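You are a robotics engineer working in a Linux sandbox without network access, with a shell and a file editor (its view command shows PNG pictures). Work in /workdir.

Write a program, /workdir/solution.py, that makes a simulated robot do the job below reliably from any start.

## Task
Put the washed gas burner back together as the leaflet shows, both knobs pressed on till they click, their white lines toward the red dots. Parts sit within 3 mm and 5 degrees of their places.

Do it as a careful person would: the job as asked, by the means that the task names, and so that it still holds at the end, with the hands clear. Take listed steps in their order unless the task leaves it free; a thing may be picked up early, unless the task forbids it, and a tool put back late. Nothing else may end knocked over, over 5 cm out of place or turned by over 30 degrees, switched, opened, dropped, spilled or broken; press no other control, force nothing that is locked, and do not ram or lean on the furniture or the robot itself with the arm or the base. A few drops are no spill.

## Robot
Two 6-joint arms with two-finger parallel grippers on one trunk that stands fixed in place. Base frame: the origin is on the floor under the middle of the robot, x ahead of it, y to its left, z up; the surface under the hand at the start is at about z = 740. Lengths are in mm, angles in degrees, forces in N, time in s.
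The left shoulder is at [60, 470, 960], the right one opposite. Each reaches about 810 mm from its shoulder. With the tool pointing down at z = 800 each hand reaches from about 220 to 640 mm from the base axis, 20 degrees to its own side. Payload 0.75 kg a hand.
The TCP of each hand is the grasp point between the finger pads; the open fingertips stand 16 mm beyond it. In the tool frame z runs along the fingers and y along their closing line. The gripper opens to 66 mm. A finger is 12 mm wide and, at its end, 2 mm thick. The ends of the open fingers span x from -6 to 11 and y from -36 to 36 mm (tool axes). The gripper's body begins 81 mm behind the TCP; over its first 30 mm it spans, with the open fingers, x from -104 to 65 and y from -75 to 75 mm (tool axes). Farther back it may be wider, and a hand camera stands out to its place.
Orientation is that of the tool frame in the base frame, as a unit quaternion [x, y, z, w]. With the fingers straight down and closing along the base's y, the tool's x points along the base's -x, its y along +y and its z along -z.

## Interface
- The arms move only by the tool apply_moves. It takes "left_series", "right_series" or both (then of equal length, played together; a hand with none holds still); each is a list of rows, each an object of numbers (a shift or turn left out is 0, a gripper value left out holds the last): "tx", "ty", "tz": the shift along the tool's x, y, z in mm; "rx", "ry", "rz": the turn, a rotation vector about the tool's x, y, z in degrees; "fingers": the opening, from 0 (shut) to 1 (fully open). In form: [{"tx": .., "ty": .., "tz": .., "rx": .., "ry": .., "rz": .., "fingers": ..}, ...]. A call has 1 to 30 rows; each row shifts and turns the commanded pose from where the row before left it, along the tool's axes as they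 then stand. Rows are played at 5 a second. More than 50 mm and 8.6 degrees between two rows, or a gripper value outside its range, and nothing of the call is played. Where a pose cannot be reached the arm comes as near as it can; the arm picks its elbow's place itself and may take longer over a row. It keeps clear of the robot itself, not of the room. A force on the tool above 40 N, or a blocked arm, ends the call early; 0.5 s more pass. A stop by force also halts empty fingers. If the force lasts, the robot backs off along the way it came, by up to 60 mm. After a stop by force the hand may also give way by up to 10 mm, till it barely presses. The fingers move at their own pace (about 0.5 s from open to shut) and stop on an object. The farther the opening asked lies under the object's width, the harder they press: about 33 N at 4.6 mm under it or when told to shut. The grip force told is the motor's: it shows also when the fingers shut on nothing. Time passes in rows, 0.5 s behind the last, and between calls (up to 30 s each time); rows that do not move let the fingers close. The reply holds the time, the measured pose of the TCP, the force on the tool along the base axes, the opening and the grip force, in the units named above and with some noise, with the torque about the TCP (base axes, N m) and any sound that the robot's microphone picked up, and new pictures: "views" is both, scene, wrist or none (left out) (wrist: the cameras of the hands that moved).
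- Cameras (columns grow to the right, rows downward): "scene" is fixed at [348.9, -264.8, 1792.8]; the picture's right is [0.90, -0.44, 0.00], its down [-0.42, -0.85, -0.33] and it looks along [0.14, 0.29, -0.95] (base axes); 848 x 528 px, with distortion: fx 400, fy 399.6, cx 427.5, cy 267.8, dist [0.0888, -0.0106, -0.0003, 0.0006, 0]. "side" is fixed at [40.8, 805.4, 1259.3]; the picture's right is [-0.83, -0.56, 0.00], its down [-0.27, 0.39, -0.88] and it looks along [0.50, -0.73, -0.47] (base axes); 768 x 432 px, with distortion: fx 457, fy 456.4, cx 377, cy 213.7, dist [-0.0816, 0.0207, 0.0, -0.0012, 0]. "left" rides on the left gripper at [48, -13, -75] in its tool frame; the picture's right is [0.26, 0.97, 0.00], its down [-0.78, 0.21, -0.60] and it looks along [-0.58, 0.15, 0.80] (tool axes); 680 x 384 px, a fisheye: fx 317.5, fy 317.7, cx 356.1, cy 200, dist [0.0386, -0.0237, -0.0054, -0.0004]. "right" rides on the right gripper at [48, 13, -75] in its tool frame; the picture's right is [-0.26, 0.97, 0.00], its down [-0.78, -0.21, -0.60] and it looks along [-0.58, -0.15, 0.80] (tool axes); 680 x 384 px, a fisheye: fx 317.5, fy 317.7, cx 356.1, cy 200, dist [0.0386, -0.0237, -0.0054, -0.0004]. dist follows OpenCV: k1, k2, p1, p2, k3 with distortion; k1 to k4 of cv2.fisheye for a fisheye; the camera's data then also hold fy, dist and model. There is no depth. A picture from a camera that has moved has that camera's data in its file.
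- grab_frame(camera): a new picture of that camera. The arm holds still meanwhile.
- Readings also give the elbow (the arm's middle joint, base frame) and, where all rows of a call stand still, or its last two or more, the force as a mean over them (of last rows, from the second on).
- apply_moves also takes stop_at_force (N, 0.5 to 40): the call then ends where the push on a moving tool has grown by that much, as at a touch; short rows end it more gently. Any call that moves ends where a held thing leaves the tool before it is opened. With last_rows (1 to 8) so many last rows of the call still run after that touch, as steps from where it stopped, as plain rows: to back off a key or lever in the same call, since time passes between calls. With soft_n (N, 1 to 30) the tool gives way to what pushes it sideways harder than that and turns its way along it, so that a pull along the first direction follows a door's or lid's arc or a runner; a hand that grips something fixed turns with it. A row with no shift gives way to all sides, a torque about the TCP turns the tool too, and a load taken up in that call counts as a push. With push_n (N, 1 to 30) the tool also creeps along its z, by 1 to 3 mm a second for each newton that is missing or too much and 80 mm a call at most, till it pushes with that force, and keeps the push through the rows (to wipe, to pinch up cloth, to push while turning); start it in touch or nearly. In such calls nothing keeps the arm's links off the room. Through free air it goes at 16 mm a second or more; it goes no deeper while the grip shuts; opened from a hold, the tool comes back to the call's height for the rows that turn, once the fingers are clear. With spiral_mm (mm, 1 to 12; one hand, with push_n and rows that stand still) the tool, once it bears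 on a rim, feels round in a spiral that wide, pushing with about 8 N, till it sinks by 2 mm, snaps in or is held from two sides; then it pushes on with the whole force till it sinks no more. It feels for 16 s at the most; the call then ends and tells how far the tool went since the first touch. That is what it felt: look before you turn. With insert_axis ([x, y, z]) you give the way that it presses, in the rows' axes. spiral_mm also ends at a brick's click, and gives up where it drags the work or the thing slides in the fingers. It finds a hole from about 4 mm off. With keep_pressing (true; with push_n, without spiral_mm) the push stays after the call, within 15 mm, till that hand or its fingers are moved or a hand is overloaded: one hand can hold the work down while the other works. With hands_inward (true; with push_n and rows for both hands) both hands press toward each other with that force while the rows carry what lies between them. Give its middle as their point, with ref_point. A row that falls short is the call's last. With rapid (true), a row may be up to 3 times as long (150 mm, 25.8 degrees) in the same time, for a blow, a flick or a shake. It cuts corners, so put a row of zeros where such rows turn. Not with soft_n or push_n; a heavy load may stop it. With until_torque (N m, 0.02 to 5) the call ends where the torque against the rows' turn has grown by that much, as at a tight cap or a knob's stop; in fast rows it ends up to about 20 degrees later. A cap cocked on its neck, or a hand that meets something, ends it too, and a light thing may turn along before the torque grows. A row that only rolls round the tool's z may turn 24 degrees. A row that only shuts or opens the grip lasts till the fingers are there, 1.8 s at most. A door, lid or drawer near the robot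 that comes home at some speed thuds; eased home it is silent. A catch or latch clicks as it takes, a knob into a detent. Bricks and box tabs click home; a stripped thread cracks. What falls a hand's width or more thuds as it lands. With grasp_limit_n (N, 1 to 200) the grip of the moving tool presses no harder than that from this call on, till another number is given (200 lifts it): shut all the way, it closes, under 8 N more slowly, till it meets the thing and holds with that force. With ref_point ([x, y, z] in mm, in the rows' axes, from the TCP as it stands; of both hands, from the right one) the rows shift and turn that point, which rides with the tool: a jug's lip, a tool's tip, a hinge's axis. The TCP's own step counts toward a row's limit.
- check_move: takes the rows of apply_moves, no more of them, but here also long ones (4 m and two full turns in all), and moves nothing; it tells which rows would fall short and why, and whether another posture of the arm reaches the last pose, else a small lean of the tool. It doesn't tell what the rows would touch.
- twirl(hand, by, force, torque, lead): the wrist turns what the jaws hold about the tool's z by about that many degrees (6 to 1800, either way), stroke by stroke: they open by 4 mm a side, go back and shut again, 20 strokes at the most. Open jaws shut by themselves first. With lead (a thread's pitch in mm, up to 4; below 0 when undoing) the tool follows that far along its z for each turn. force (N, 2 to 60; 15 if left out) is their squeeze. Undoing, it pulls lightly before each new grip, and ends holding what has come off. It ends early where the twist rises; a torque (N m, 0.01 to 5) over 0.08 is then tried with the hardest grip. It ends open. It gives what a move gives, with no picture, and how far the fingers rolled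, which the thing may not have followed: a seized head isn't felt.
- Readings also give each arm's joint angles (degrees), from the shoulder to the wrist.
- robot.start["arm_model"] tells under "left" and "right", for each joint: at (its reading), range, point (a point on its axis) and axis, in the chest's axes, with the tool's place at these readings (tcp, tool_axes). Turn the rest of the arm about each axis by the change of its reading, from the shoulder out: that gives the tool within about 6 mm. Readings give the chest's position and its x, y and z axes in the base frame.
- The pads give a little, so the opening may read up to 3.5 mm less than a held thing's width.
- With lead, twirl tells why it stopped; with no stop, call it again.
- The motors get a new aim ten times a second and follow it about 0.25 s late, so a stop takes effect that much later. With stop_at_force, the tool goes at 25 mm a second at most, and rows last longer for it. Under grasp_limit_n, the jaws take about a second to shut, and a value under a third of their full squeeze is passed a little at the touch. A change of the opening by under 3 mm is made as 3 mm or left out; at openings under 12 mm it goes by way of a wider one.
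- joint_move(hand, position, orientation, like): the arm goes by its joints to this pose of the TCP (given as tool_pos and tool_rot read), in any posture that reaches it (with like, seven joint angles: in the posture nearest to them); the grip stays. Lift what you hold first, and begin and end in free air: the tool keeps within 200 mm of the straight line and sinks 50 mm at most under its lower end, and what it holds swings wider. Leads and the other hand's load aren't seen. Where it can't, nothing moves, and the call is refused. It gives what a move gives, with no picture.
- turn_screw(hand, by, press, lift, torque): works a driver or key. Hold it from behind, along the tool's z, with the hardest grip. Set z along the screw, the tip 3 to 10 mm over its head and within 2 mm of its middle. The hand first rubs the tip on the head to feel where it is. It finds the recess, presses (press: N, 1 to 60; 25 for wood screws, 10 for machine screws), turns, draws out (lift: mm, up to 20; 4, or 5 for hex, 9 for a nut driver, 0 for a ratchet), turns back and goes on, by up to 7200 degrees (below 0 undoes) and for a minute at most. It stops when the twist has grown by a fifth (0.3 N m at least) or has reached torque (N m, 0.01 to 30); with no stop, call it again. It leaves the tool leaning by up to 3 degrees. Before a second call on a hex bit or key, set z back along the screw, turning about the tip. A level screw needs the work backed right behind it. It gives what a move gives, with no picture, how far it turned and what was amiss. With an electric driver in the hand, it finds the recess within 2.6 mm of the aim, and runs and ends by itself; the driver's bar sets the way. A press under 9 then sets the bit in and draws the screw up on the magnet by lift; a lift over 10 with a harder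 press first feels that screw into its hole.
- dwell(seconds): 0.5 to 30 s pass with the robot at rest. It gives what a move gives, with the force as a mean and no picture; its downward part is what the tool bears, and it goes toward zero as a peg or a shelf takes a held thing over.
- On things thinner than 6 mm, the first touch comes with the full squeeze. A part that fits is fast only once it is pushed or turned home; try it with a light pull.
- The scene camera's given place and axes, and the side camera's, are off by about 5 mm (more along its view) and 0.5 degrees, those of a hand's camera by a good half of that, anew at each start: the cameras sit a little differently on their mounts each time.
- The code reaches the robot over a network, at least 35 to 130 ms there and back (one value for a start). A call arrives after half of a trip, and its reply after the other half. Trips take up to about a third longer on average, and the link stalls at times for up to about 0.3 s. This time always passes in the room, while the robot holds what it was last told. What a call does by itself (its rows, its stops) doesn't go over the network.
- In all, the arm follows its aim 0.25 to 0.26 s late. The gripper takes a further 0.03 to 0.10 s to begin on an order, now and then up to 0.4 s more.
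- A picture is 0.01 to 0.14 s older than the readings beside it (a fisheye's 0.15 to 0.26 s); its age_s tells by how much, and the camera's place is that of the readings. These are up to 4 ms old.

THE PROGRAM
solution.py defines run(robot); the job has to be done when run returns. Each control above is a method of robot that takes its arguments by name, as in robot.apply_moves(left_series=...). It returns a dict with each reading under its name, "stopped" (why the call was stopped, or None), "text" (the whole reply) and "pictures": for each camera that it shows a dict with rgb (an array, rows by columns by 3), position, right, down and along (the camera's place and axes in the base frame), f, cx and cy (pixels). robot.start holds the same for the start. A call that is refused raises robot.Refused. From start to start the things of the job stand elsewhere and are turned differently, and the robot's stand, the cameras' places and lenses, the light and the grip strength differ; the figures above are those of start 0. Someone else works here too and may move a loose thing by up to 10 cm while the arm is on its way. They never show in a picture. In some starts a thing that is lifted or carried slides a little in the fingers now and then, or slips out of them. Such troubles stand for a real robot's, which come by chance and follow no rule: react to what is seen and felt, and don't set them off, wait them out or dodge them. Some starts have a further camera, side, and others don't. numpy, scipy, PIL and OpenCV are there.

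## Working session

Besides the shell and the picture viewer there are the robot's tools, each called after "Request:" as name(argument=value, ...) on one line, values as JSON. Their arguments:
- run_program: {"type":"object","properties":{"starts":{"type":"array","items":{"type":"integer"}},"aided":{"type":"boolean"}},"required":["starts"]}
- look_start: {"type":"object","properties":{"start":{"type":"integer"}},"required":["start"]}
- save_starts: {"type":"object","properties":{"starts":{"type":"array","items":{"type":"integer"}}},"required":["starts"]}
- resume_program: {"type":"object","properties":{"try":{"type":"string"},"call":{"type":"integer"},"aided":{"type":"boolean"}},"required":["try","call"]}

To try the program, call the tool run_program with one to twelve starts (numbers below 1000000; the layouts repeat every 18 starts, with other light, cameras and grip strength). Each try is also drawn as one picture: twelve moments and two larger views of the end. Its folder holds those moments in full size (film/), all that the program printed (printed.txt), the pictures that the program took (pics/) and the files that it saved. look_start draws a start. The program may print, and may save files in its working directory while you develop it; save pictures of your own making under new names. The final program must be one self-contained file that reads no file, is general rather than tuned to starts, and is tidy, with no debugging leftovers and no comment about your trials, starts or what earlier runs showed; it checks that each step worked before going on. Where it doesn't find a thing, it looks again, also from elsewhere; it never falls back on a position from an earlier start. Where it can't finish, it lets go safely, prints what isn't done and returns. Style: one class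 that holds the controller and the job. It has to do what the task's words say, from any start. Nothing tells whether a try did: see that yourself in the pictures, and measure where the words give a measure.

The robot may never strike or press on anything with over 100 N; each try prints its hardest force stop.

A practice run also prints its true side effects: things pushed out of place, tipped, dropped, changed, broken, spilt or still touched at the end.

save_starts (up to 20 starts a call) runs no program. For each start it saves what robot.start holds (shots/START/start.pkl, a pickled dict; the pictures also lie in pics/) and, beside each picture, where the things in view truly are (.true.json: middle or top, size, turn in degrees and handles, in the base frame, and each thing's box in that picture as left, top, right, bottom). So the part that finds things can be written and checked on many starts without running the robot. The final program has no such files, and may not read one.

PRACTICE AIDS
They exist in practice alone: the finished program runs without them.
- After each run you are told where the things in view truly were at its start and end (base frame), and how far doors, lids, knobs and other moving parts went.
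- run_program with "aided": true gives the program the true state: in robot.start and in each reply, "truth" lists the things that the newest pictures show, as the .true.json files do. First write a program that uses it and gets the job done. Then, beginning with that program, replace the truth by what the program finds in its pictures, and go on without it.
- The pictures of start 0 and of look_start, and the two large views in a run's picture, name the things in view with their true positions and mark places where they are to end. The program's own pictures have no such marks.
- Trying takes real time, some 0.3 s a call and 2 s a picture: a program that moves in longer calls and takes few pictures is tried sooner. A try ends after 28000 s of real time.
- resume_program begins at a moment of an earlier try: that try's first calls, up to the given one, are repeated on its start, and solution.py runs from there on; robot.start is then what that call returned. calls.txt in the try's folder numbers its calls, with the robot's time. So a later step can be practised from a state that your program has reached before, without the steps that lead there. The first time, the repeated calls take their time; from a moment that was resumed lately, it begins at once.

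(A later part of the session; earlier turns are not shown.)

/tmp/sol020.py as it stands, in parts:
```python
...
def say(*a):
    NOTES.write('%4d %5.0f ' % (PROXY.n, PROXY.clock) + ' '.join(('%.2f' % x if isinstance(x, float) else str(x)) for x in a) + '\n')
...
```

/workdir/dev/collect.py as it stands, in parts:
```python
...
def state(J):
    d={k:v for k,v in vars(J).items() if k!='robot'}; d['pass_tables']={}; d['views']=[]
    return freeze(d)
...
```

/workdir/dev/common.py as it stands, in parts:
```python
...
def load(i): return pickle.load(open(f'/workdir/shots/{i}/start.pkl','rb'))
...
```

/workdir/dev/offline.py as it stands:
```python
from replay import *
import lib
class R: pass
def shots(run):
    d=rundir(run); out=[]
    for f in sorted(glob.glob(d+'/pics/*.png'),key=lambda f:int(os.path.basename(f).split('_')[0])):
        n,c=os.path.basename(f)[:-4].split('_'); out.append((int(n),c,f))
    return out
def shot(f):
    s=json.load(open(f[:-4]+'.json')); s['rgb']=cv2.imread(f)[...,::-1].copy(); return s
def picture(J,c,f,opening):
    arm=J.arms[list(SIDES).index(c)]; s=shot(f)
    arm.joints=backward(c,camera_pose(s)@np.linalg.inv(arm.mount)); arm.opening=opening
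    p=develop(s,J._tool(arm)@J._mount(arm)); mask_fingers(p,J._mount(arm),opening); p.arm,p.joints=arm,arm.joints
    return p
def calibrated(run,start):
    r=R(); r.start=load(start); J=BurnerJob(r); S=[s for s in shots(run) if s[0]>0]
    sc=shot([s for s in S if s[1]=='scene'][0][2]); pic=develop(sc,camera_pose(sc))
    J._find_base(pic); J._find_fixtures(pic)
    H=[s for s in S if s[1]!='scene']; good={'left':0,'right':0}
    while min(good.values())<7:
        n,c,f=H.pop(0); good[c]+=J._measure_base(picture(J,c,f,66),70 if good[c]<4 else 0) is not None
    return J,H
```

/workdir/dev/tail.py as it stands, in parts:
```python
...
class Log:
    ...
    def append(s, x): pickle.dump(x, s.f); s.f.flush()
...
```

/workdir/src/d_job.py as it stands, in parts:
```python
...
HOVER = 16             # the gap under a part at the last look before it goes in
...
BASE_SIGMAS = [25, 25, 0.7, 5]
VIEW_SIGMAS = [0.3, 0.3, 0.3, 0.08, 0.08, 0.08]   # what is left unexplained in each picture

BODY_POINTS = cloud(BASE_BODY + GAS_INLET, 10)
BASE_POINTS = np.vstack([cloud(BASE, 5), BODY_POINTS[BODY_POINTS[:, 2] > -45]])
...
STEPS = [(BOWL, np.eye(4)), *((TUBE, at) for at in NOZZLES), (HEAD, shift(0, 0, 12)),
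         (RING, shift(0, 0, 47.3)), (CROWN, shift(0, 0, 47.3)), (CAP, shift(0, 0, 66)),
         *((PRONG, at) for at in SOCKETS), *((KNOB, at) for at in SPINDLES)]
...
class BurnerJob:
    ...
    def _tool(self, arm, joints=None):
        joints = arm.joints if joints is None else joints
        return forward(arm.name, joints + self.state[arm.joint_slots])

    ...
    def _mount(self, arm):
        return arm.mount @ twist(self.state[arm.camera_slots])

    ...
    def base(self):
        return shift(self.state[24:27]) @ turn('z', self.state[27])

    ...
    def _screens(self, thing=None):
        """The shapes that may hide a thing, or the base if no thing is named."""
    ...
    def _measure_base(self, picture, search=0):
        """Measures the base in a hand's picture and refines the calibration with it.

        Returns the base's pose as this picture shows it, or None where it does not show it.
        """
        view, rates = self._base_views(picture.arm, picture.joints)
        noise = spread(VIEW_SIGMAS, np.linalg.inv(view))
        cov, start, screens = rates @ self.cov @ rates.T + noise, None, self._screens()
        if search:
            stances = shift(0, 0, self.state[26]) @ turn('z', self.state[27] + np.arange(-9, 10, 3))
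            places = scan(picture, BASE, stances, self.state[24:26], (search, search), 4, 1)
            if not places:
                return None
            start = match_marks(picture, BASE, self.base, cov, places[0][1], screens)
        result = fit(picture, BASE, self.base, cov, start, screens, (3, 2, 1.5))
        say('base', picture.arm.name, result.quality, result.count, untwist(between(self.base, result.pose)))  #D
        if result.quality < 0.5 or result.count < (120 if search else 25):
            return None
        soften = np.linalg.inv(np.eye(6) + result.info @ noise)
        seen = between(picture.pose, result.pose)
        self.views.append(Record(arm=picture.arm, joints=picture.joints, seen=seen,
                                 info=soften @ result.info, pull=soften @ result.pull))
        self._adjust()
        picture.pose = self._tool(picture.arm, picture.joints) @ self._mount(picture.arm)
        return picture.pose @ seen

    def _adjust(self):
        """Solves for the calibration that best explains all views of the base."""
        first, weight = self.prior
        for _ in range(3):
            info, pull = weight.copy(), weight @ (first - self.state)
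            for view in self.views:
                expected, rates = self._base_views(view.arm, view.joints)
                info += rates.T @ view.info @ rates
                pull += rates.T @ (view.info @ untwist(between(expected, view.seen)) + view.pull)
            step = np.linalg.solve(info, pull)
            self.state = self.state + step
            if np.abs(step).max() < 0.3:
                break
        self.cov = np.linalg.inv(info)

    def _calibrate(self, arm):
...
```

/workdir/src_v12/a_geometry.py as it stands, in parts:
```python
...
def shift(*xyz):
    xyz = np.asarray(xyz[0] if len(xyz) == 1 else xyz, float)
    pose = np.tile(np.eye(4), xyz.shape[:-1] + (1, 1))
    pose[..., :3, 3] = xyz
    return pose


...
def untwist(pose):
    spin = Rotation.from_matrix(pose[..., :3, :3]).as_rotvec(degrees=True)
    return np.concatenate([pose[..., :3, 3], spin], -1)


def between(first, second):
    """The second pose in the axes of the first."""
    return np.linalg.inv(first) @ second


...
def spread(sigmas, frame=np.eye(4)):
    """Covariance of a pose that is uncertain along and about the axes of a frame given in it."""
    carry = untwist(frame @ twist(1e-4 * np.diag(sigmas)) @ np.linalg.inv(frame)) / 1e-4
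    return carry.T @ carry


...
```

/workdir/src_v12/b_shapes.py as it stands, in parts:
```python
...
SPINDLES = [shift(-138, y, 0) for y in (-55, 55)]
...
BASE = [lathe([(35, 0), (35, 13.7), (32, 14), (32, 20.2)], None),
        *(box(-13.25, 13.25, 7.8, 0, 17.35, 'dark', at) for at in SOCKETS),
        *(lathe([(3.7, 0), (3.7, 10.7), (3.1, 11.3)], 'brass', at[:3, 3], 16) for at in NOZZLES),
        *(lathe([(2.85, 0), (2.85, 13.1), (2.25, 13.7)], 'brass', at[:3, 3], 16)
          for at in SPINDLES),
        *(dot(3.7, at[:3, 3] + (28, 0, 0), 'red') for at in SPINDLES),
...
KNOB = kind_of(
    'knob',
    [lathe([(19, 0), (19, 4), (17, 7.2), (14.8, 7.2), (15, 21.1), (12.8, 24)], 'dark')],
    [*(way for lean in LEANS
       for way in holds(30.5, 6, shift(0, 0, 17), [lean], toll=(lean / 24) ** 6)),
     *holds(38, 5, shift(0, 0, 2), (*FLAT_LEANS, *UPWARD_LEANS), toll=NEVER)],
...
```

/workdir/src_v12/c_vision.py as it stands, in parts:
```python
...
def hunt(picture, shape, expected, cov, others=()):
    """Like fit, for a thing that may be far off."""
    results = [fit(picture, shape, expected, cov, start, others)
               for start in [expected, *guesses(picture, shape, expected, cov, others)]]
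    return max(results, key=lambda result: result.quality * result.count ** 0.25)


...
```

```bash
cd /workdir; python - <<'E'
import pickle,numpy as np
R=pickle.load(open('/tmp/slr_1.pkl','rb'))+pickle.load(open('/tmp/slr_2.pkl','rb'))
z=[r for r in R if r[4]==0]
print('unshifted',len(z),'quality pct',np.percentile([r[5] for r in z],[0,2,10,25,50]).round(2),'count',np.percentile([r[6] for r in z],[0,2,10,25,50]))
for r in z:
    if r[5]<=0.6: print(r[:4],np.round(r[5:],2))
for s in (2.5,6):
    print('size',s)
    for lo,hi in ((1,7),(8,11),(12,13)):
        z=np.array([r[5:] for r in R if r[4]==s and lo<=r[2]<=hi and r[6]>=25],float)
        poor=z[:,0]<0.5; trig=poor&(z[:,2]>=0.5)&(z[:,2]>z[:,0]+0.15)&(z[:,3]>=25)
        print(lo,hi,len(z),'accepted steady',(~poor).sum(),'err',z[~poor,5].round(1),'| triggered',trig.sum(),'err pct',np.percentile(z[trig,6],[50,90,100]).round(2),'| missed',(poor&~trig).sum(), 'time',z[:,7].mean().round(2))
        print(z[poor&~trig].round(2))
E
```

```text
unshifted 293 quality pct [0.15 0.49 0.71 0.89 0.97] count [11. 26. 37. 55. 84.]
('030_start1107', 164, 2, True) [5.70e-01 1.81e+02 5.50e-01 1.82e+02 3.20e-01 0.00e+00 4.00e-02 2.90e-01]
('030_start1104', 164, 2, True) [  0.57 138.     0.6  139.     0.27   0.     0.25   0.25]
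('030_start1104', 588, 10, True) [ 0.47 96.    0.6  97.    0.27  0.    1.19  0.23]
('030_start1104', 592, 10, False) [ 0.55 53.    0.71 52.    0.1   0.    0.87  0.21]
('030_start1003', 124, 1, False) [  0.39 110.     0.71 111.     0.37   0.     0.95   0.26]
('030_start1003', 694, 10, False) [ 0.49 53.    1.   54.    0.41  0.    2.06  0.22]
('030_start1100', 139, 2, True) [5.00e-01 2.00e+02 5.40e-01 1.97e+02 2.30e-01 0.00e+00 7.00e-02 2.70e-01]
('030_start1100', 190, 3, True) [  0.5  111.     0.5  109.     0.12   0.     0.14   0.25]
('030_start1100', 195, 3, False) [ 0.38 86.    0.72 86.    0.31  0.    2.04  0.21]
('030_start1100', 234, 4, True) [5.70e-01 1.04e+02 5.70e-01 1.04e+02 8.00e-02 0.00e+00 1.10e-01 2.50e-01]
('030_start1100', 548, 10, True) [ 0.17 24.    0.84 19.    0.03  0.    6.82  0.23]
('030_start1100', 563, 10, True) [ 0.15 26.    0.89 18.    0.04  0.    5.34  0.24]
('030_start1100', 567, 10, False) [ 0.34 41.    0.33 42.    0.23  0.    0.1   0.25]
('030_start1036', 596, 10, True) [ 0.56 45.    0.86 42.    0.09  0.    1.57  0.22]
('030_start1036', 605, 10, True) [ 0.59 49.    0.89 46.    0.13  0.    0.83  0.23]
('030_start1036', 624, 10, True) [ 0.56 62.    0.69 61.    0.17  0.    1.39  0.27]
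('030_start1036', 629, 10, False) [ 0.56 66.    0.68 66.    0.19  0.    0.44  0.24]
size 2.5
1 7 54 accepted steady 35 err [1.6 0.7 1.2 0.4 1.3 1.  1.4 1.1 1.  1.7 1.4 0.5 1.5 0.7 1.  1.6 1.3 1.7
 2.  1.2 1.6 2.2 1.6 1.7 0.6 0.7 0.6 1.  1.2 0.8 1.4 2.7 1.3 1.3 1.8] | triggered 19 err pct [0.2  0.83 2.05] | missed 0 time 0.23
[]
8 11 90 accepted steady 33 err [1.  2.  1.4 0.9 1.2 1.7 1.  1.2 0.4 1.7 1.3 0.5 0.9 1.4 0.3 1.4 0.6 1.
 2.1 0.1 0.5 2.5 0.2 1.4 1.6 0.2 1.1 1.4 2.3 0.9 0.6 1.1 1.8] | triggered 55 err pct [0.13 0.83 5.52] | missed 2 time 0.23
[[4.00e-02 2.50e+01 8.90e-01 1.80e+01 2.33e+00 2.32e+00 5.35e+00 2.40e-01]
 [3.00e-02 3.60e+01 3.80e-01 4.50e+01 1.25e+00 1.25e+00 4.17e+00 2.40e-01]]
12 13 60 accepted steady 28 err [3.6 0.9 0.3 0.6 1.7 1.8 0.7 0.4 2.1 3.2 2.5 0.7 0.7 1.2 0.7 1.8 0.7 1.4
 0.8 2.8 3.7 0.8 1.  1.2 0.9 1.5 0.6 1.4] | triggered 31 err pct [0.16 0.34 0.91] | missed 1 time 0.21
[[ 0.44 25.    0.96 24.    1.5   1.49  0.41  0.21]]
size 6
1 7 54 accepted steady 4 err [4.  3.8 4.6 4.6] | triggered 49 err pct [0.19 0.55 0.94] | missed 1 time 0.23
[[ 0.47 51.    0.61 54.    4.27  4.36  2.09  0.21]]
8 11 89 accepted steady 4 err [6.2 3.1 4.8 5.6] | triggered 84 err pct [ 0.14  1.08 21.4 ] | missed 1 time 0.23
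[[ 0.1  50.    0.38 29.    5.88  5.78  8.17  0.24]]
12 13 60 accepted steady 1 err [7.1] | triggered 57 err pct [0.18 0.55 1.67] | missed 2 time 0.21
[[ 0.07 29.    0.74 23.    2.18  2.19  0.35  0.21]
 [ 0.06 31.    1.   24.    6.22  6.21  0.37  0.21]]
```

```bash
cd /workdir; python - <<'E'
import re
p='src/d_job.py'; s=open(p).read()
s=s.replace("""VIEW_SIGMAS = [0.3, 0.3, 0.3, 0.08, 0.08, 0.08]   # what is left unexplained in each picture
""","""VIEW_SIGMAS = [0.3, 0.3, 0.3, 0.08, 0.08, 0.08]   # what is left unexplained in each picture
SKID_SIGMAS = [4, 4, 0, 0, 0, 1.5]                # how far the base may slide under a firm push
""")
old=s[s.index("        say('base', picture.arm.name"):s.index("    def _adjust(self):")]
new='''        say('base', picture.arm.name, result.quality, result.count, untwist(between(self.base, result.pose)))  #D
        if result.quality < 0.6 and not search:
            skidded = hunt(picture, BASE, self.base, cov + spread(SKID_SIGMAS), screens)
            if skidded.quality > max(result.quality + 0.3, 0.5) and skidded.count >= 25:
                say('SKID', skidded.quality, skidded.count, untwist(between(self.base, skidded.pose)))  #D
                self._loosen_base()
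                result = skidded
        if result.quality < 0.5 or result.count < (120 if search else 25):
            return None
        soften = np.linalg.inv(np.eye(6) + result.info @ noise)
        seen, before = between(picture.pose, result.pose), self.base
        self.views.append(Record(arm=picture.arm, joints=picture.joints, seen=seen,
                                 info=soften @ result.info, pull=soften @ result.pull))
        self._adjust()
        for part in self.parts:
            if part.seat is not None:
                part.pose = self.base @ between(before, part.pose)
        picture.pose = self._tool(picture.arm, picture.joints) @ self._mount(picture.arm)
        return picture.pose @ seen

    def _loosen_base(self):
        """Keeps what the views so far tell of the arms, but no longer trusts the base's place."""
        self.cov[24:, 24:] += np.diag(np.delete(SKID_SIGMAS, (3, 4)) ** 2)
        self.prior, self.views = (self.state.copy(), np.linalg.inv(self.cov)), []

'''
s=s.replace(old,new); open(p,'w').write(s)
E
grep -n "def spread" -A8 src/a_geometry.py; grep -n "^BASE" -A12 src/b_shapes.py | head -60; cat dev/pf; ls runs/033_start2007/pics | tail -70 | grep png | tr '\n' ' '
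```

```text
57:def spread(sigmas, frame=np.eye(4)):
58-    """Covariance of a pose that is uncertain along and about the axes of a frame given in it."""
59-    carry = untwist(frame @ twist(1e-4 * np.diag(sigmas)) @ np.linalg.inv(frame)) / 1e-4
60-    return carry.T @ carry
61-
62-
63-def unit(vectors):
64-    return vectors / (np.linalg.norm(vectors, axis=-1, keepdims=True) + 1e-12)
65-
141:BASE_BODY = [box(-170, 110, 115, -62, 0, None)]
142:BASE = [lathe([(35, 0), (35, 13.7), (32, 14), (32, 20.2)], None),
143-        *(box(-13.25, 13.25, 7.8, 0, 17.35, 'dark', at) for at in SOCKETS),
144-        *(lathe([(3.7, 0), (3.7, 10.7), (3.1, 11.3)], 'brass', at[:3, 3], 16) for at in NOZZLES),
145-        *(lathe([(2.85, 0), (2.85, 13.1), (2.25, 13.7)], 'brass', at[:3, 3], 16)
146-          for at in SPINDLES),
147-        *(dot(3.7, at[:3, 3] + (28, 0, 0), 'red') for at in SPINDLES),
148-        *(dot(1.7, (at @ turn('z', angle) @ shift(28.1, 0, 0))[:3, 3], 'dark')
149-          for at in SPINDLES for angle in (90, 135))]
150-GAS_INLET = [box(110, 135, 9, -50, -30, None, shift(0, -70, 0))]
151-HOLDER = [box(-14, 14, 8.5, 0, 18.5, None)]
152-TRAY = [basin([(12, 0), (18, 9), (18, 11), (17, 12)], 147, 117, 'cream')]
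153-TRAY_RIM = [*(box(x - 3, x + 3, 135, 11, 13, None) for x in (-162, 162)),
154-            *(box(-165, 165, 3, 11, 13, None, shift(0, y, 0)) for y in (-132, 132))]
#!/usr/bin/env python
import sys,glob,cv2,numpy as np,os
d=glob.glob('/workdir/runs/'+sys.argv[1])[0]; ims=[]; z=float(os.environ.get('Z',1)); C=int(os.environ.get('C',2))
for n in sys.argv[2:]:
    f=glob.glob(f'{d}/pics/{int(n):03d}_*.png')[0]; im=cv2.imread(f); im=(255*(im/255.)**0.7).astype(np.uint8)
    im=cv2.resize(im,(int(680*z),int(384*z)),interpolation=cv2.INTER_CUBIC); cv2.putText(im,n,(4,14),0,0.5,(0,255,255),1); ims.append(im)
while len(ims)%C: ims.append(0*ims[0])
cv2.imwrite('/workdir/v/f.png',np.vstack([np.hstack(ims[i:i+C]) for i in range(0,len(ims),C)]))
649_left.png 654_left.png 659_right.png 661_right.png 698_right.png 701_right.png 715_right.png 719_right.png 724_left.png 727_left.png 739_left.png 742_left.png 750_left.png 771_left.png 794_left.png 797_left.png 799_left.png 817_left.png 820_left.png 832_left.png 845_left.png 856_left.png 868_left.png 878_left.png 888_left.png 899_left.png 909_left.png 920_left.png 930_left.png 941_left.png 952_left.png 961_left.png 973_left.png 983_left.png 993_left.png 
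```

```bash
cd /workdir; ls shots | tr '\n' ' '; sed -n 760,860p runs/033_start2007/calls.txt | cut -c1-110 | grep -n -v apply_moves; dev/x <<'E'
from offline import *
import lib
J,H=calibrated('033_start2007',2007)
lib.say=lambda *a: print('   ',*[('%.2f'%x if isinstance(x,float) else x) for x in a])
J.parts=[Record(kind=k,seat=s,pose=J.base@s,known=True) for k,s in STEPS[:11]]
which=None
for n,c,f in H:
    if n<739: continue
    p=picture(J,c,f,22 if n not in(794,797,799,817) else 50)
    if n==794:
        pass
    # held or seated knobs as screens
    J.parts=J.parts[:11]
    for S in SPINDLES:
        best=None
        for h in (0,KNOB.entry+HOVER):
            r=hunt(p,KNOB.shape,J.base@S@shift(0,0,h),spread([5,5,4,3,3,0.1]),J._screens())
            if r.quality>0.6 and r.count>25 and (best is None or r.quality>best.quality): best=r
        if best is not None: J.parts.append(Record(kind=KNOB,seat=None,pose=best.pose,known=True))
    print(n,c,'knobs',[between(J.base,q.pose)[:3,3].round(1) for q in J.parts[11:]])
    J._measure_base(p); print('    base',J.state[24:])
E
```

```text
0 1 10 1000 1001 1002 1003 1004 1005 1006 1007 1008 1009 1010 1011 1012 1013 1014 1015 1016 1017 1018 1019 1020 1021 1022 1023 1024 1025 1026 1027 1028 1029 1030 1031 1032 1033 1034 1035 1036 1037 1038 1039 1040 1041 1042 1043 1044 1045 1046 1047 1048 1049 1050 1051 1052 1053 1054 1055 1056 1057 1058 1059 1060 1061 1062 1063 1064 1065 1066 1067 1068 1069 1070 1071 1072 1073 1074 1075 1076 1077 1078 1079 1080 1081 1082 1083 1084 1085 1086 1087 1088 1089 1090 1091 1092 1093 1094 1095 1096 1097 1098 1099 11 1116 1117 1118 1119 1120 1121 1122 1123 1124 1125 1126 1127 1128 1129 1130 1131 1132 1133 1134 1135 12 13 14 15 16 17 2 2000 2007 3 4 5 6 7 8 9 5:764 1126.6 s grab_frame
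8:767 1135.2 s grab_frame
20:779 1145.6 s grab_frame
32:791 1156.0 s grab_frame
43:802 1165.5 s grab_frame
55:814 1176.0 s grab_frame
65:824 1184.6 s grab_frame
75:834 1193.4 s grab_frame
86:845 1202.9 s grab_frame
95:854 1210.9 s grab_frame
739 left knobs []
    base left 0.25 20 [-0.02 -0.02  0.14 -0.01 -0.   -0.  ]
    base [459.75 -54.21 810.05   3.01]
742 left knobs [array([-142.4,  -52.3,   23.2])]
    base left 0.91 68 [-0.41  0.07 -0.17  0.01  0.03  0.  ]
    base [459.8  -54.15 810.04   2.97]
750 left knobs [array([-136.7,  -54.9,   25.6])]
    base left 0.95 80 [ 0.01 -0.11  0.15 -0.02 -0.01 -0.  ]
    base [459.8  -54.15 810.02   2.98]
771 left knobs [array([-138.3,  -56.6,   28.5])]
    base left 0.86 87 [ 0.03 -0.57  0.33 -0.07 -0.03 -0.02]
    base [459.8  -54.14 810.     2.98]
794 left knobs [array([-141. ,  -50.9,   -1.3])]
    base left 0.30 56 [-0.05 -0.03 -0.02 -0.    0.01 -0.01]
    SKID 1.00 57 [-2.18  2.06 -0.05  0.01  0.01 -1.36]
    base [457.56 -52.23 810.     1.62]
797 left knobs []
    base left 0.00 0 [0. 0. 0. 0. 0. 0.]
    base [457.56 -52.23 810.     1.62]
799 left knobs []
    base left 0.00 0 [0. 0. 0. 0. 0. 0.]
    base [457.56 -52.23 810.     1.62]
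817 left knobs []
    base left 0.00 0 [0. 0. 0. 0. 0. 0.]
    base [457.56 -52.23 810.     1.62]
820 left knobs [array([-137.1,  -56.3,   -1.4]), array([-132.4,   51.2,   32.2])]
    base left 0.97 58 [-0.   -0.18 -0.14  0.01  0.    0.08]
    base [457.57 -52.33 809.97   1.71]
832 left knobs [array([-137.2,  -55.8,   -1.1]), array([-132.9,   53.1,   28.5])]
    base left 1.00 60 [ 0.18  0.12  0.02  0.01 -0.02  0.02]
    base [457.63 -52.28 809.96   1.71]
845 left knobs [array([-137.2,  -55.6,   -1. ]), array([-132.6,   50.1,   26.2])]
    base left 0.98 58 [ 0.14  0.18 -0.03  0.01 -0.01  0.01]
    base [457.66 -52.22 809.96   1.71]
856 left knobs [array([-137.3,  -55.6,   -0.7]), array([-132.9,   51.2,   24.6])]
    base left 0.98 55 [ 0.1   0.07  0.07  0.   -0.02  0.01]
    base [457.68 -52.2  809.96   1.71]
868 left knobs [array([-137.4,  -56. ,   -0.8]), array([-131.2,   51.6,   23.8])]
    base left 0.98 59 [ 0.1   0.15  0.13  0.01 -0.02  0.01]
    base [457.69 -52.18 809.96   1.72]
878 left knobs [array([-137.3,  -55.9,   -1.2]), array([-133.4,   48.9,   23.7])]
    base left 0.95 56 [-0.08  0.14 -0.1   0.02  0.    0.01]
    base [457.66 -52.15 809.97   1.72]
888 left knobs [array([-137.4,  -55.9,   -1.1]), array([-135.3,   48.9,   27. ])]
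    base left 0.98 58 [ 0.03  0.1   0.02  0.01 -0.01  0.01]
    base [457.66 -52.14 809.97   1.72]
899 left knobs [array([-137.3,  -56.3,   -1. ]), array([-128.9,   50. ,   23.5])]
    base left 0.98 65 [ 0.15 -0.14  0.07 -0.01 -0.02  0.01]
    base [457.69 -52.15 809.97   1.72]
909 left knobs [array([-137.5,  -56.1,   -1.1]), array([-129.2,   46.9,   23.6])]
    base left 0.94 65 [ 0.05  0.09  0.04  0.   -0.01  0.02]
    base [457.69 -52.13 809.97   1.73]
920 left knobs [array([-137.4,  -55.8,   -1.1]), array([-131.6,   50.4,   23.7])]
    base left 0.93 58 [ 0.07  0.2  -0.03  0.02 -0.01  0.02]
    base [457.69 -52.11 809.97   1.73]
930 left knobs [array([-137.2,  -56. ,   -1.1]), array([-130.9,   50.8,   20.3])]
    base left 0.97 60 [-0.01 -0.03 -0.05 -0.01 -0.    0.02]
    base [457.68 -52.1  809.97   1.74]
941 left knobs [array([-137.3,  -56.2,   -0. ]), array([-131.2,   48. ,   25.8])]
    base left 0.84 61 [ 0.23 -0.17  0.32 -0.02 -0.03 -0.  ]
    base [457.71 -52.12 809.97   1.73]
952 left knobs [array([-137.3,  -55.9,   -1.1]), array([-135.1,   50.4,   29.5])]
    base left 0.98 62 [ 0.08 -0.01  0.    0.   -0.01  0.  ]
    base [457.71 -52.12 809.97   1.73]
961 left knobs [array([-137.5,  -55.8,   -1. ]), array([-131.4,   51.8,   24.7])]
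    base left 0.98 58 [ 0.02  0.16 -0.05  0.01 -0.    0.02]
    base [457.71 -52.1  809.97   1.74]
973 left knobs [array([-137.3,  -55.9,   -1. ]), array([-129.2,   50.6,   24.4])]
    base left 0.92 66 [ 0.12  0.04  0.08 -0.   -0.02  0.02]
    base [457.71 -52.09 809.97   1.74]
983 left knobs [array([-137.4,  -56.3,   -1.3]), array([-131. ,   49.6,   21.1])]
    base left 0.98 62 [ 0.   -0.08 -0.01 -0.   -0.   -0.  ]
    base [457.71 -52.1  809.97   1.74]
993 left knobs [array([-137.5,  -55.8,   -0.9]), array([-135.2,   49. ,   29.4])]
    base left 1.00 63 [ 0.02  0.06  0.   -0.01 -0.    0.02]
    base [457.71 -52.09 809.97   1.74]
1003 left knobs [array([-137.3,  -56.2,   -1.2]), array([-133.3,   50.4,   24.4])]
    base left 0.98 64 [ 0.03 -0.15  0.03 -0.02 -0.01 -0.01]
    base [457.71 -52.09 809.97   1.74]
1013 left knobs [array([-136.6,  -57.3,    1. ]), array([-134.7,   50.9,   30.5])]
    base left 0.22 63 [ 0.05  0.01  0.02  0.   -0.01  0.  ]
    SKID 0.55 65 [ 1.83 -0.75  0.12 -0.   -0.01  0.17]
    base [459.52 -52.77 809.98   1.92]
1024 left knobs [array([-139. ,  -55.1,   -0.7]), array([-134.6,   51.4,   23.7])]
    base left 0.86 64 [-0.86  0.48 -0.21  0.03  0.04 -0.04]
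    base [458.95 -52.55 809.98   1.87]
1035 left knobs [array([-138.6,  -55.2,   -1.3]), array([-134.3,   52.1,   21.6])]
    base left 0.97 66 [-0.91  0.54 -0.45  0.06  0.06 -0.04]
    base [458.49 -52.39 809.99   1.84]
1047 left knobs [array([-138.3,  -55.7,   -1.2]), array([-131.4,   50.7,   23.6])]
    base left 0.97 64 [-0.62  0.29 -0.3   0.03  0.05 -0.02]
    base [458.28 -52.33 809.97   1.82]
1057 left knobs [array([-138. ,  -55.5,   -1.1]), array([-131.6,   52.2,   23.5])]
    base left 1.00 65 [-0.39  0.26 -0.24  0.04  0.03 -0.03]
    base [458.15 -52.28 809.98   1.8 ]
1067 left knobs [array([-137.9,  -55.4,   -1.2]), array([-138.3,   52.7,   28.4])]
    base left 0.95 66 [-0.19  0.53 -0.13  0.05  0.01  0.01]
    base [458.1  -52.2  809.98   1.79]
1076 left knobs [array([-137.8,  -55.7,   -1. ]), array([-136.1,   50.4,   29.7])]
    base left 1.00 64 [-0.21  0.19 -0.15  0.02  0.03  0.01]
    base [458.06 -52.16 809.98   1.79]
1086 left knobs [array([-137.5,  -55.8,   -1.1]), array([-132.2,   49. ,   23.5])]
    base left 0.97 64 [-0.06  0.11 -0.07  0.01  0.01  0.  ]
    base [458.05 -52.15 809.98   1.79]
1096 left knobs [array([-137.7,  -55.7,   -0.8]), array([-129.5,   47.8,   24.6])]
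    base left 0.91 67 [-0.    0.19  0.05  0.02 -0.01  0.01]
    base [458.04 -52.12 809.98   1.79]
1107 left knobs [array([-137.8,  -56.3,   -0.8]), array([-128.5,   47.1,   22.5])]
    base left 0.88 68 [-0.19 -0.25  0.04 -0.02  0.01 -0.03]
    base [458.01 -52.15 809.98   1.79]
1118 left knobs [array([-137.8,  -55.9,   -0.7]), array([-133.3,   50.2,   24.3])]
    base left 0.97 64 [-0.19 -0.15  0.11 -0.02  0.01 -0.02]
    base [457.98 -52.16 809.98   1.78]
1128 left knobs [array([-137.6,  -56. ,   -1.3]), array([-136.8,   54.2,   31.4])]
    base left 1.00 63 [-0.16  0.15 -0.17  0.02  0.02 -0.  ]
    base [457.95 -52.15 809.99   1.78]
1140 left knobs []
    base left 0.00 0 [-0.  0.  0.  0.  0.  0.]
    base [457.95 -52.15 809.99   1.78]
1149 left knobs []
    base left 0.00 0 [-0.  0.  0.  0.  0.  0.]
    base [457.95 -52.15 809.99   1.78]
1151 left knobs []
    base left 0.00 0 [-0.  0.  0.  0.  0.  0.]
    base [457.95 -52.15 809.99   1.78]
1161 left knobs []
    base left 0.00 0 [-0.  0.  0.  0.  0.  0.]
    base [457.95 -52.15 809.99   1.78]
1163 left knobs [array([-139.1,   49.8,   26. ])]
    base left 0.65 20 [ 0.03  0.15  0.    0.01 -0.    0.01]
    base [457.95 -52.15 809.99   1.78]
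1171 left knobs [array([-136.6,   50.2,   26.4])]
    base left 0.93 14 [ 0.03  0.22 -0.01  0.02  0.    0.01]
    base [457.95 -52.15 809.99   1.78]
1181 left knobs [array([-136.5,   50.7,   27.3])]
    base left 0.89 19 [-0.05  0.2  -0.04  0.02  0.01  0.02]
    base [457.95 -52.15 809.99   1.78]
1191 left knobs [array([-137.2,   49.1,   29.3])]
    base left 0.75 20 [-0.06  0.12 -0.    0.01  0.01  0.01]
    base [457.95 -52.15 809.99   1.78]
1203 left knobs [array([-137.3,   49.8,   30.1])]
    base left 0.80 20 [-0.15  0.09 -0.03  0.01  0.02  0.  ]
    base [457.95 -52.15 809.99   1.78]
1214 left knobs [array([-136.9,   52.1,   31.1])]
    base left 0.79 19 [-0.19  0.08 -0.05  0.01  0.02  0.  ]
    base [457.95 -52.15 809.99   1.78]
1223 left knobs [array([-139.3,   50. ,   28.3])]
    base left 0.83 18 [-0.08  0.1  -0.02  0.01  0.01  0.  ]
    base [457.95 -52.15 809.99   1.78]
1233 left knobs [array([-137. ,   48.8,   29. ])]
    base left 0.81 21 [0.   0.15 0.01 0.02 0.   0.  ]
    base [457.95 -52.15 809.99   1.78]
1244 left knobs [array([-135.6,   49.8,   29.2])]
    base left 0.89 19 [-0.15  0.11 -0.02  0.01  0.02  0.  ]
    base [457.95 -52.15 809.99   1.78]
1254 left knobs [array([-134.6,   44.7,   32.2])]
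    base left 0.88 25 [-0.01  0.23  0.03  0.02  0.    0.01]
    base [457.93 -52.12 809.99   1.78]
1266 left knobs [array([-135.8,   50.7,   31.1])]
    base left 0.94 18 [-0.18 -0.02 -0.06 -0.    0.02  0.  ]
    base [457.93 -52.12 809.99   1.78]
1276 left knobs [array([-138.2,   51.1,   29.5])]
    base left 0.89 18 [-0.16  0.02 -0.04  0.01  0.02 -0.01]
    base [457.93 -52.12 809.99   1.78]
1286 left knobs [array([-135.8,   49.2,   29.9])]
    base left 0.84 19 [-0.14  0.04 -0.05  0.    0.01  0.01]
    base [457.93 -52.12 809.99   1.78]
1297 left knobs [array([-136.6,   49.3,   29.8])]
    base left 0.86 21 [-0.13  0.06 -0.06  0.01  0.01  0.01]
    base [457.93 -52.12 809.99   1.78]
1306 left knobs [array([-136.1,   49.4,   30.8])]
    base left 0.95 19 [-0.13  0.03  0.01  0.01  0.01 -0.01]
    base [457.93 -52.12 809.99   1.78]
1317 left knobs [array([-134.1,   47.3,   29.3])]
    base left 0.86 22 [-0.02  0.11 -0.02  0.01  0.    0.01]
    base [457.93 -52.12 809.99   1.78]
1328 left knobs [array([-138.3,   47.2,   30. ])]
    base left 0.75 24 [-0.04  0.09  0.03  0.01  0.    0.  ]
    base [457.93 -52.12 809.99   1.78]
1338 left knobs [array([-134.9,   51.1,   30.2])]
    base left 1.00 17 [ 0.04  0.21  0.04  0.02 -0.    0.  ]
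    base [457.93 -52.12 809.99   1.78]
1349 left knobs [array([-136.3,   48.8,   28.2])]
    base left 0.85 20 [-0.14  0.13 -0.04  0.01  0.02  0.01]
    base [457.93 -52.12 809.99   1.78]
1360 left knobs [array([-136.4,   45.8,   31.2])]
    base left 0.64 25 [-0.03  0.08 -0.01  0.01  0.    0.  ]
    base [457.92 -52.12 809.99   1.78]
1374 left knobs []
    base left 0.00 0 [ 0.  0.  0.  0.  0. -0.]
    base [457.92 -52.12 809.99   1.78]
1385 left knobs []
    base left 0.00 0 [ 0.  0.  0.  0.  0. -0.]
    base [457.92 -52.12 809.99   1.78]
1388 left knobs []
    base left 0.00 0 [ 0.  0.  0.  0.  0. -0.]
    base [457.92 -52.12 809.99   1.78]
1399 left knobs []
    base left 0.00 0 [ 0.  0.  0.  0.  0. -0.]
    base [457.92 -52.12 809.99   1.78]
1403 left knobs [array([-138.4,  -55.4,   -1.1]), array([-142.6,   50.6,   20. ])]
    base left 0.98 62 [-0.03  0.54 -0.14  0.05 -0.    0.02]
    base [457.91 -52.08 809.97   1.77]
1412 left knobs [array([-138.3,  -55.9,   -0.5]), array([-142.3,   52. ,   21.7])]
    base left 0.98 61 [-0.04 -0.    0.12 -0.02 -0.    0.01]
    base [457.89 -52.06 809.97   1.77]
1422 left knobs [array([-138.2,  -56. ,   -0.6]), array([-141.3,   48.7,   22.8])]
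    base left 1.00 68 [ 0.03  0.04  0.06 -0.01 -0.01  0.03]
    base [457.88 -52.04 809.97   1.78]
1432 left knobs [array([-138.4,  -56.1,   -0.6]), array([-142.6,   51.4,   22.1])]
    base left 1.00 60 [-0.09  0.03  0.11 -0.01  0.    0.02]
    base [457.86 -52.02 809.97   1.78]
1443 left knobs [array([-138.1,  -55.9,   -0.6]), array([-143.7,   52.8,   22.7])]
    base left 0.98 58 [ 0.04  0.04  0.02 -0.   -0.    0.01]
    base [457.86 -52.01 809.97   1.78]
1453 left knobs [array([-138.4,  -56. ,    0. ]), array([-138.5,   47.1,   23.3])]
    base left 0.96 70 [-0.11  0.07  0.2  -0.02  0.01  0.01]
    base [457.84 -51.99 809.96   1.78]
1464 left knobs [array([-138.3,  -55.9,   -0.5]), array([-140.3,   50.3,   24.9])]
    base left 1.00 67 [-0.02  0.07  0.07 -0.01 -0.    0.02]
    base [457.84 -51.97 809.96   1.79]
1473 left knobs [array([-138.2,  -55.9,   -0.4]), array([-140.8,   46.4,   22.3])]
    base left 1.00 70 [ 0.    0.    0.09 -0.01 -0.    0.02]
    base [457.83 -51.96 809.96   1.79]
1484 left knobs [array([-138.2,  -55.8,   -0.7]), array([-139.7,   47.5,   22.6])]
    base left 1.00 70 [-0.02  0.05  0.01  0.    0.    0.01]
    base [457.83 -51.96 809.96   1.79]
1486 left knobs [array([-138.3,  -55.8,   -0.9]), array([-142.1,   49.8,   25.4])]
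    base left 1.00 68 [-0.08  0.14 -0.16  0.02  0.01  0.01]
    base [457.84 -51.97 809.94   1.79]
1496 left knobs [array([-138.1,  -56.1,   -0.5]), array([-137.2,   48.9,   26.3])]
    base left 1.00 72 [ 0.09 -0.08  0.09 -0.03 -0.01  0.02]
    base [457.84 -51.95 809.94   1.8 ]
1506 left knobs [array([-138.1,  -56. ,   -0.8]), array([-137.6,   49.3,   28.6])]
    base left 1.00 71 [ 0.07 -0.04 -0.03 -0.01 -0.01  0.01]
    base [457.84 -51.94 809.93   1.8 ]
1516 left knobs [array([-138.2,  -56.1,   -0.3]), array([-137. ,   50. ,   29.5])]
    base left 1.00 74 [-0.02 -0.1   0.15 -0.03  0.    0.01]
    base [457.82 -51.92 809.94   1.8 ]
1527 left knobs [array([-138.3,  -56.1,   -0.4]), array([-138.2,   47.5,   28.3])]
    base left 0.99 72 [-0.03 -0.2   0.12 -0.03 -0.   -0.01]
    base [457.8  -51.91 809.96   1.8 ]
1539 left knobs [array([-138.1,  -56. ,   -0.7]), array([-136.5,   49.9,   29. ])]
    base left 1.00 76 [ 0.12 -0.04  0.02 -0.01 -0.01 -0.  ]
    base [457.8  -51.9  809.96   1.8 ]
1547 left knobs [array([-138.3,  -55.9,   -0.6]), array([-137.7,   46.8,   28.6])]
    base left 1.00 73 [-0.15  0.11 -0.01  0.    0.02  0.01]
    base [457.8  -51.9  809.95   1.8 ]
1559 left knobs [array([-138.1,  -55.9,   -0.7]), array([-136.9,   45.5,   30.2])]
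    base left 1.00 75 [-0.05 -0.07 -0.11 -0.01  0.01  0.01]
    base [457.8  -51.9  809.94   1.8 ]
1570 left knobs [array([-138.4,  -55.7,   -0.7]), array([-138.3,   46.5,   27.6])]
    base left 0.99 74 [-0.17  0.13 -0.09  0.02  0.02 -0.01]
    base [457.81 -51.91 809.92   1.8 ]
1581 left knobs [array([-138.3,  -55.9,   -0.6]), array([-134.3,   47.3,   29.5])]
    base left 0.99 79 [-0.08  0.1   0.02  0.    0.01  0.01]
    base [457.81 -51.91 809.92   1.8 ]
1592 left knobs [array([-138. ,  -55.9,   -1.1]), array([-136.9,   51.1,   28.5])]
    base left 0.91 77 [ 0.15  0.11 -0.17  0.02 -0.01  0.  ]
    base [457.84 -51.92 809.89   1.8 ]
1602 left knobs [array([-138.1,  -55.8,   -0.8]), array([-137. ,   48.5,   29.2])]
    base left 0.97 76 [-0.    0.15 -0.06  0.02 -0.   -0.  ]
    base [457.85 -51.93 809.88   1.8 ]
1613 left knobs [array([-138.1,  -56.1,   -0.6]), array([-134.9,   46.3,   29.2])]
    base left 1.00 77 [ 0.08 -0.15  0.06 -0.02 -0.01 -0.  ]
    base [457.84 -51.92 809.89   1.8 ]
1624 left knobs [array([-138. ,  -56. ,   -0.8]), array([-133.5,   49.6,   30. ])]
    base left 0.98 83 [ 0.16 -0.05 -0.02  0.   -0.02 -0.01]
    base [457.84 -51.93 809.89   1.79]
1634 left knobs [array([-137.8,  -55.9,   -0.7]), array([-134.7,   46. ,   28.1])]
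    base left 0.99 78 [ 0.23 -0.07 -0.04 -0.01 -0.03  0.01]
    base [457.85 -51.93 809.89   1.8 ]
1645 left knobs [array([-138.1,  -56. ,   -0.7]), array([-138.7,   46.5,   28.1])]
    base left 0.92 75 [-0.01 -0.02 -0.03 -0.    0.    0.  ]
    base [457.85 -51.93 809.88   1.8 ]
1655 left knobs [array([-138.2,  -55.7,   -1. ]), array([-137.3,   50.1,   27.7])]
    base left 0.98 81 [-0.01  0.28 -0.13  0.04  0.   -0.01]
    base [457.87 -51.94 809.87   1.8 ]
1666 left knobs [array([-138. ,  -56.2,   -0.6]), array([-134.4,   49.6,   29.9])]
    base left 0.94 84 [ 0.1  -0.14  0.11 -0.02 -0.01  0.  ]
    base [457.86 -51.93 809.88   1.79]
1677 left knobs [array([-138.1,  -56.1,   -0.4]), array([-139. ,   49.8,   27.6])]
    base left 0.96 77 [ 0.08 -0.04  0.17 -0.02 -0.01  0.01]
    base [457.85 -51.92 809.89   1.79]
1686 left knobs [array([-138. ,  -56.2,   -0.8]), array([-138.5,   49. ,   28.1])]
    base left 0.91 76 [ 0.14 -0.11  0.04 -0.01 -0.01  0.  ]
    base [457.85 -51.92 809.89   1.8 ]
1698 left knobs []
    base left 0.00 0 [ 0.  0.  0.  0.  0. -0.]
    base [457.85 -51.92 809.89   1.8 ]
1708 left knobs []
    base left 0.00 0 [ 0.  0.  0.  0.  0. -0.]
    base [457.85 -51.92 809.89   1.8 ]
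1710 left knobs []
    base left 0.00 0 [ 0.  0.  0.  0.  0. -0.]
    base [457.85 -51.92 809.89   1.8 ]
1722 left knobs []
    base left 0.00 0 [ 0.  0.  0.  0.  0. -0.]
    base [457.85 -51.92 809.89   1.8 ]
1725 left knobs [array([-138.2,  -55.9,   -1.3]), array([-135.9,   42.9,   13.1])]
    base left 0.97 105 [ 0.06  0.35 -0.23  0.04 -0.    0.01]
    base [457.81 -51.86 809.91   1.8 ]
1735 left knobs [array([-138.3,  -55.6,   -0.5]), array([-137.8,   41.5,   22. ])]
    base left 0.91 90 [-0.25  0.1  -0.21  0.01  0.03 -0.02]
    base [457.77 -51.83 809.92   1.79]
1746 left knobs [array([-137.9,  -55.3,   -0.3]), array([-137.6,   43.4,   23.5])]
    base left 0.90 92 [ 0.03  0.2  -0.11  0.02 -0.    0.01]
    base [457.76 -51.81 809.92   1.79]
1757 left knobs [array([-138. ,  -55.4,   -0.2]), array([-137.7,   43.5,   22.6])]
    base left 0.92 91 [ 0.    0.1  -0.1   0.01  0.   -0.01]
    base [457.75 -51.79 809.92   1.79]
1767 left knobs [array([-138.2,  -55.7,   -0.2]), array([-138.6,   44.7,   23.5])]
    base left 0.95 95 [-0.17 -0.13 -0.04 -0.01  0.02 -0.01]
    base [457.74 -51.79 809.93   1.79]
1778 left knobs [array([-137.9,  -55.7,    0. ]), array([-139.9,   42.8,   21.8])]
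    base left 0.92 90 [ 0.09 -0.02  0.05 -0.   -0.01  0.  ]
    base [457.75 -51.8  809.92   1.79]
1787 left knobs [array([-138.2,  -55.7,   -0.7]), array([-136.5,   45.8,   23. ])]
    base left 0.98 94 [-0.05  0.22 -0.16  0.02  0.01  0.  ]
    base [457.73 -51.77 809.94   1.79]
1797 left knobs [array([-138.4,  -56.4,   -1. ]), array([-135. ,   40.8,   23.6])]
    base left 0.91 97 [-0.18 -0.1  -0.09 -0.01  0.02 -0.  ]
    base [457.72 -51.76 809.94   1.79]
1807 left knobs [array([-138.1,  -55.2,   -0.2]), array([-138.7,   43.3,   21.8])]
    base left 0.93 91 [-0.08  0.14 -0.15  0.02  0.01 -0.01]
    base [457.7  -51.74 809.95   1.79]
1818 left knobs [array([-138.1,  -55.6,   -0.1]), array([-138.5,   43.8,   23. ])]
    base left 0.92 97 [-0.12 -0.08 -0.06 -0.    0.01 -0.02]
    base [457.69 -51.73 809.95   1.79]
1829 left knobs [array([-137.9,  -54.8,   -0.2]), array([-137.6,   46.3,   16.8])]
    base left 0.98 94 [ 0.05  0.34 -0.16  0.04 -0.01 -0.  ]
    base [457.68 -51.71 809.96   1.79]
1840 left knobs [array([-138.2,  -56.2,   -0.6]), array([-136.4,   45.8,   23. ])]
    base left 1.00 94 [-0.1  -0.1  -0.07 -0.01  0.01 -0.  ]
    base [457.67 -51.71 809.96   1.79]
1849 left knobs [array([-138.1,  -55.6,   -0.3]), array([-137.7,   45.3,   23.1])]
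    base left 0.97 92 [-0.05  0.13 -0.12  0.02  0.01 -0.  ]
    base [457.66 -51.69 809.97   1.79]
1859 left knobs [array([-138. ,  -55.7,   -0.4]), array([-137.4,   45.8,   21.8])]
    base left 0.98 92 [ 0.04  0.05 -0.07  0.01 -0.   -0.  ]
    base [457.66 -51.68 809.97   1.79]
1869 left knobs [array([-137.9,  -55.4,    0. ]), array([-136.2,   43.8,   23.4])]
    base left 0.96 90 [ 0.06  0.01 -0.03  0.01 -0.01 -0.01]
    base [457.66 -51.68 809.96   1.79]
1881 left knobs [array([-140.5,   46.1,   23.3])]
    base left 0.98 90 [-0.12 -0.   -0.2   0.01  0.01 -0.01]
    base [457.65 -51.67 809.97   1.79]
1890 left knobs [array([-137.9,  -56.8,    0.6]), array([-135.9,   42.1,   23.9])]
    base left 0.88 93 [ 0.25 -0.61  0.41 -0.07 -0.03  0.  ]
    base [457.7  -51.74 809.95   1.79]
1901 left knobs [array([-138.2,  -55.5,   -0.2]), array([-138.2,   42.5,   23. ])]
    base left 0.89 90 [-0.15 -0.01 -0.12  0.    0.02 -0.01]
    base [457.69 -51.73 809.95   1.79]
1910 left knobs [array([-137.9,  -55.5,   -0.2]), array([-139.4,   44.5,   22. ])]
    base left 0.96 95 [ 0.04  0.07 -0.06  0.01 -0.   -0.  ]
    base [457.69 -51.72 809.95   1.79]
1919 left knobs [array([-138. ,  -55.4,   -0.3]), array([-136.7,   44.3,   20.6])]
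    base left 0.96 95 [ 0.04  0.09 -0.12  0.01 -0.   -0.  ]
    base [457.68 -51.71 809.95   1.79]
1931 left knobs []
    base left 0.00 0 [0. 0. 0. 0. 0. 0.]
    base [457.68 -51.71 809.95   1.79]
1941 left knobs []
    base left 0.00 0 [0. 0. 0. 0. 0. 0.]
    base [457.68 -51.71 809.95   1.79]
1943 left knobs []
    base left 0.00 0 [0. 0. 0. 0. 0. 0.]
    base [457.68 -51.71 809.95   1.79]
1956 left knobs []
    base left 0.00 0 [0. 0. 0. 0. 0. 0.]
    base [457.68 -51.71 809.95   1.79]
1958 left knobs [array([-130.9,   41.3,   23.3])]
    base left 0.87 109 [-0.02  0.08 -0.15  0.02  0.01 -0.01]
    base [457.69 -51.71 809.94   1.79]
1967 left knobs [array([-131.2,   42.4,   22.1])]
    base left 0.87 118 [-0.12 -0.12  0.04 -0.01  0.   -0.03]
    base [457.69 -51.71 809.93   1.79]
1978 left knobs [array([-131.5,   42.7,   21.8])]
    base left 0.83 109 [-0.06 -0.1   0.09 -0.01 -0.01 -0.02]
    base [457.68 -51.71 809.93   1.79]
1989 left knobs [array([-130.5,   40.6,   22.5])]
    base left 0.89 126 [ 0.11  0.09  0.06  0.01 -0.01 -0.  ]
    base [457.68 -51.7  809.93   1.79]
1999 left knobs []
    base left 0.77 125 [-0.06  0.06 -0.11  0.02  0.01 -0.01]
    base [457.69 -51.71 809.92   1.79]
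2010 left knobs [array([-130.9,   41.1,   22.6])]
    base left 0.88 122 [-0.03 -0.11  0.02 -0.   -0.   -0.02]
    base [457.68 -51.7  809.92   1.79]
2021 left knobs [array([-131. ,   42.1,   29.8])]
    base left 0.79 118 [ 0.12 -0.08  0.05 -0.   -0.01 -0.01]
    base [457.67 -51.69 809.93   1.78]
2032 left knobs [array([-132.7,   42.7,   21.3])]
    base left 0.84 110 [ 0.06  0.16 -0.1   0.02  0.    0.01]
    base [457.68 -51.7  809.92   1.78]
2043 left knobs [array([-130.4,   42.5,   22.2])]
    base left 0.81 112 [-0.04 -0.07 -0.03  0.    0.   -0.01]
    base [457.68 -51.7  809.92   1.78]
2055 left knobs [array([-126.8,   43. ,   26.6])]
    base left 0.82 112 [ 0.33  0.    0.32 -0.01 -0.05  0.01]
    base [457.66 -51.67 809.94   1.79]
2066 left knobs [array([-130.9,   46.5,   28.1])]
    base left 0.73 105 [-0.07  0.07 -0.17  0.02  0.02 -0.  ]
    base [457.67 -51.68 809.93   1.79]
2077 left knobs [array([-130.1,   41.1,   23.3])]
    base left 0.81 120 [ 0.07 -0.07  0.08 -0.   -0.01 -0.  ]
    base [457.67 -51.67 809.94   1.79]
2088 left knobs [array([-131. ,   42.4,   30. ])]
    base left 0.81 120 [ 0.02 -0.1   0.02 -0.   -0.   -0.01]
    base [457.66 -51.67 809.94   1.79]
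2099 left knobs [array([-130.6,   43. ,   30.6])]
    base left 0.86 122 [ 0.15 -0.    0.14  0.   -0.03 -0.01]
    base [457.65 -51.66 809.95   1.79]
2111 left knobs [array([-130.8,   43.4,   29.6])]
    base left 0.86 119 [ 0.04  0.16 -0.03  0.02 -0.01  0.01]
    base [457.66 -51.66 809.95   1.79]
2123 left knobs [array([-131. ,   43.1,   30.7])]
    base left 0.81 122 [-0.07  0.1  -0.17  0.02  0.01 -0.  ]
    base [457.67 -51.67 809.93   1.79]
2134 left knobs [array([-133.1,   42.2,   29.3])]
    base left 0.80 123 [ 0.28 -0.24  0.39 -0.04 -0.05 -0.01]
    base [457.64 -51.64 809.96   1.79]
2144 left knobs [array([-130.1,   43.4,   30. ])]
    base left 0.86 118 [ 0.04  0.1   0.03  0.01 -0.01  0.  ]
    base [457.64 -51.64 809.96   1.79]
2155 left knobs [array([-138.5,   52.9,   30.4])]
    base left 0.88 92 [-0.   -0.09  0.03 -0.   -0.   -0.01]
    base [457.64 -51.63 809.96   1.79]
2165 left knobs []
    base left 0.70 122 [-0.15 -0.25 -0.09 -0.01  0.02 -0.02]
    base [457.63 -51.64 809.96   1.79]
2178 left knobs []
    base left 0.00 36 [0. 0. 0. 0. 0. 0.]
    base [457.63 -51.64 809.96   1.79]
2189 left knobs []
    base left 0.00 0 [0. 0. 0. 0. 0. 0.]
    base [457.63 -51.64 809.96   1.79]
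2192 left knobs []
    base left 0.00 0 [0. 0. 0. 0. 0. 0.]
    base [457.63 -51.64 809.96   1.79]
2204 left knobs []
    base left 0.00 0 [0. 0. 0. 0. 0. 0.]
    base [457.63 -51.64 809.96   1.79]
2207 left knobs [array([-138.1,  -54.8,    0.4]), array([-138.6,   43.2,   24.8])]
    base left 0.99 80 [ 0.08  0.1  -0.01  0.01 -0.01  0.01]
    base [457.64 -51.64 809.96   1.79]
2217 left knobs [array([-138.1,  -54.7,    0.5]), array([-138.6,   45.4,   23.7])]
    base left 0.99 78 [ 0.05  0.24  0.02  0.02 -0.01  0.01]
    base [457.64 -51.64 809.96   1.79]
2227 left knobs [array([-138.1,  -55.2,    0.9]), array([-138.2,   43.3,   24.4])]
    base left 0.99 79 [ 0.03 -0.29  0.17 -0.05 -0.01 -0.  ]
    base [457.65 -51.64 809.94   1.79]
2237 left knobs [array([-138.1,  -54.9,    0.4]), array([-137.8,   46.1,   23.3])]
    base left 0.99 78 [ 0.01 -0.02  0.   -0.   -0.   -0.  ]
    base [457.65 -51.64 809.94   1.79]
2249 left knobs [array([-138. ,  -54.8,    0.6]), array([-137.7,   42. ,   23.4])]
    base left 0.99 79 [ 0.14 -0.03  0.02 -0.   -0.02  0.  ]
    base [457.65 -51.65 809.94   1.79]
2260 left knobs [array([-137.9,  -55.1,    0.5]), array([-141.8,   51. ,   21.7])]
    base left 1.00 79 [ 0.24 -0.01  0.18 -0.02 -0.03  0.02]
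    base [457.66 -51.66 809.93   1.79]
2270 left knobs [array([-137.9,  -55.3,    0.1]), array([-140.5,   45.9,   23.9])]
    base left 1.00 78 [ 0.19 -0.07  0.08 -0.01 -0.03  0.  ]
    base [457.67 -51.67 809.92   1.79]
2280 left knobs [array([-135.8,   47.2,   24.5])]
    base left 0.99 86 [ 0.06  0.14 -0.02  0.01 -0.01  0.01]
    base [457.67 -51.67 809.92   1.79]
2290 left knobs [array([-138.1,  -54.8,    0.7]), array([-136.8,   46.4,   25. ])]
    base left 1.00 81 [ 0.04 -0.05  0.01 -0.01 -0.01 -0.  ]
    base [457.67 -51.67 809.93   1.79]
2300 left knobs [array([-138.1,  -55. ,    0.4]), array([-137.1,   44.6,   24.5])]
    base left 1.00 79 [ 0.07 -0.03  0.08 -0.01 -0.01  0.01]
    base [457.68 -51.68 809.92   1.78]
2313 left knobs []
    base left 0.00 0 [-0.  0.  0.  0.  0. -0.]
    base [457.68 -51.68 809.92   1.78]
2324 left knobs []
    base left 0.00 0 [-0.  0.  0.  0.  0. -0.]
    base [457.68 -51.68 809.92   1.78]
```

```bash
cd /workdir; sed -i 's/max(result.quality + 0.3, 0.5) and skidded.count/max(result.quality + 0.3, 0.7) and skidded.count/' src/d_job.py; python dev/build.py dev
```

```text
dev 2022 lines
```

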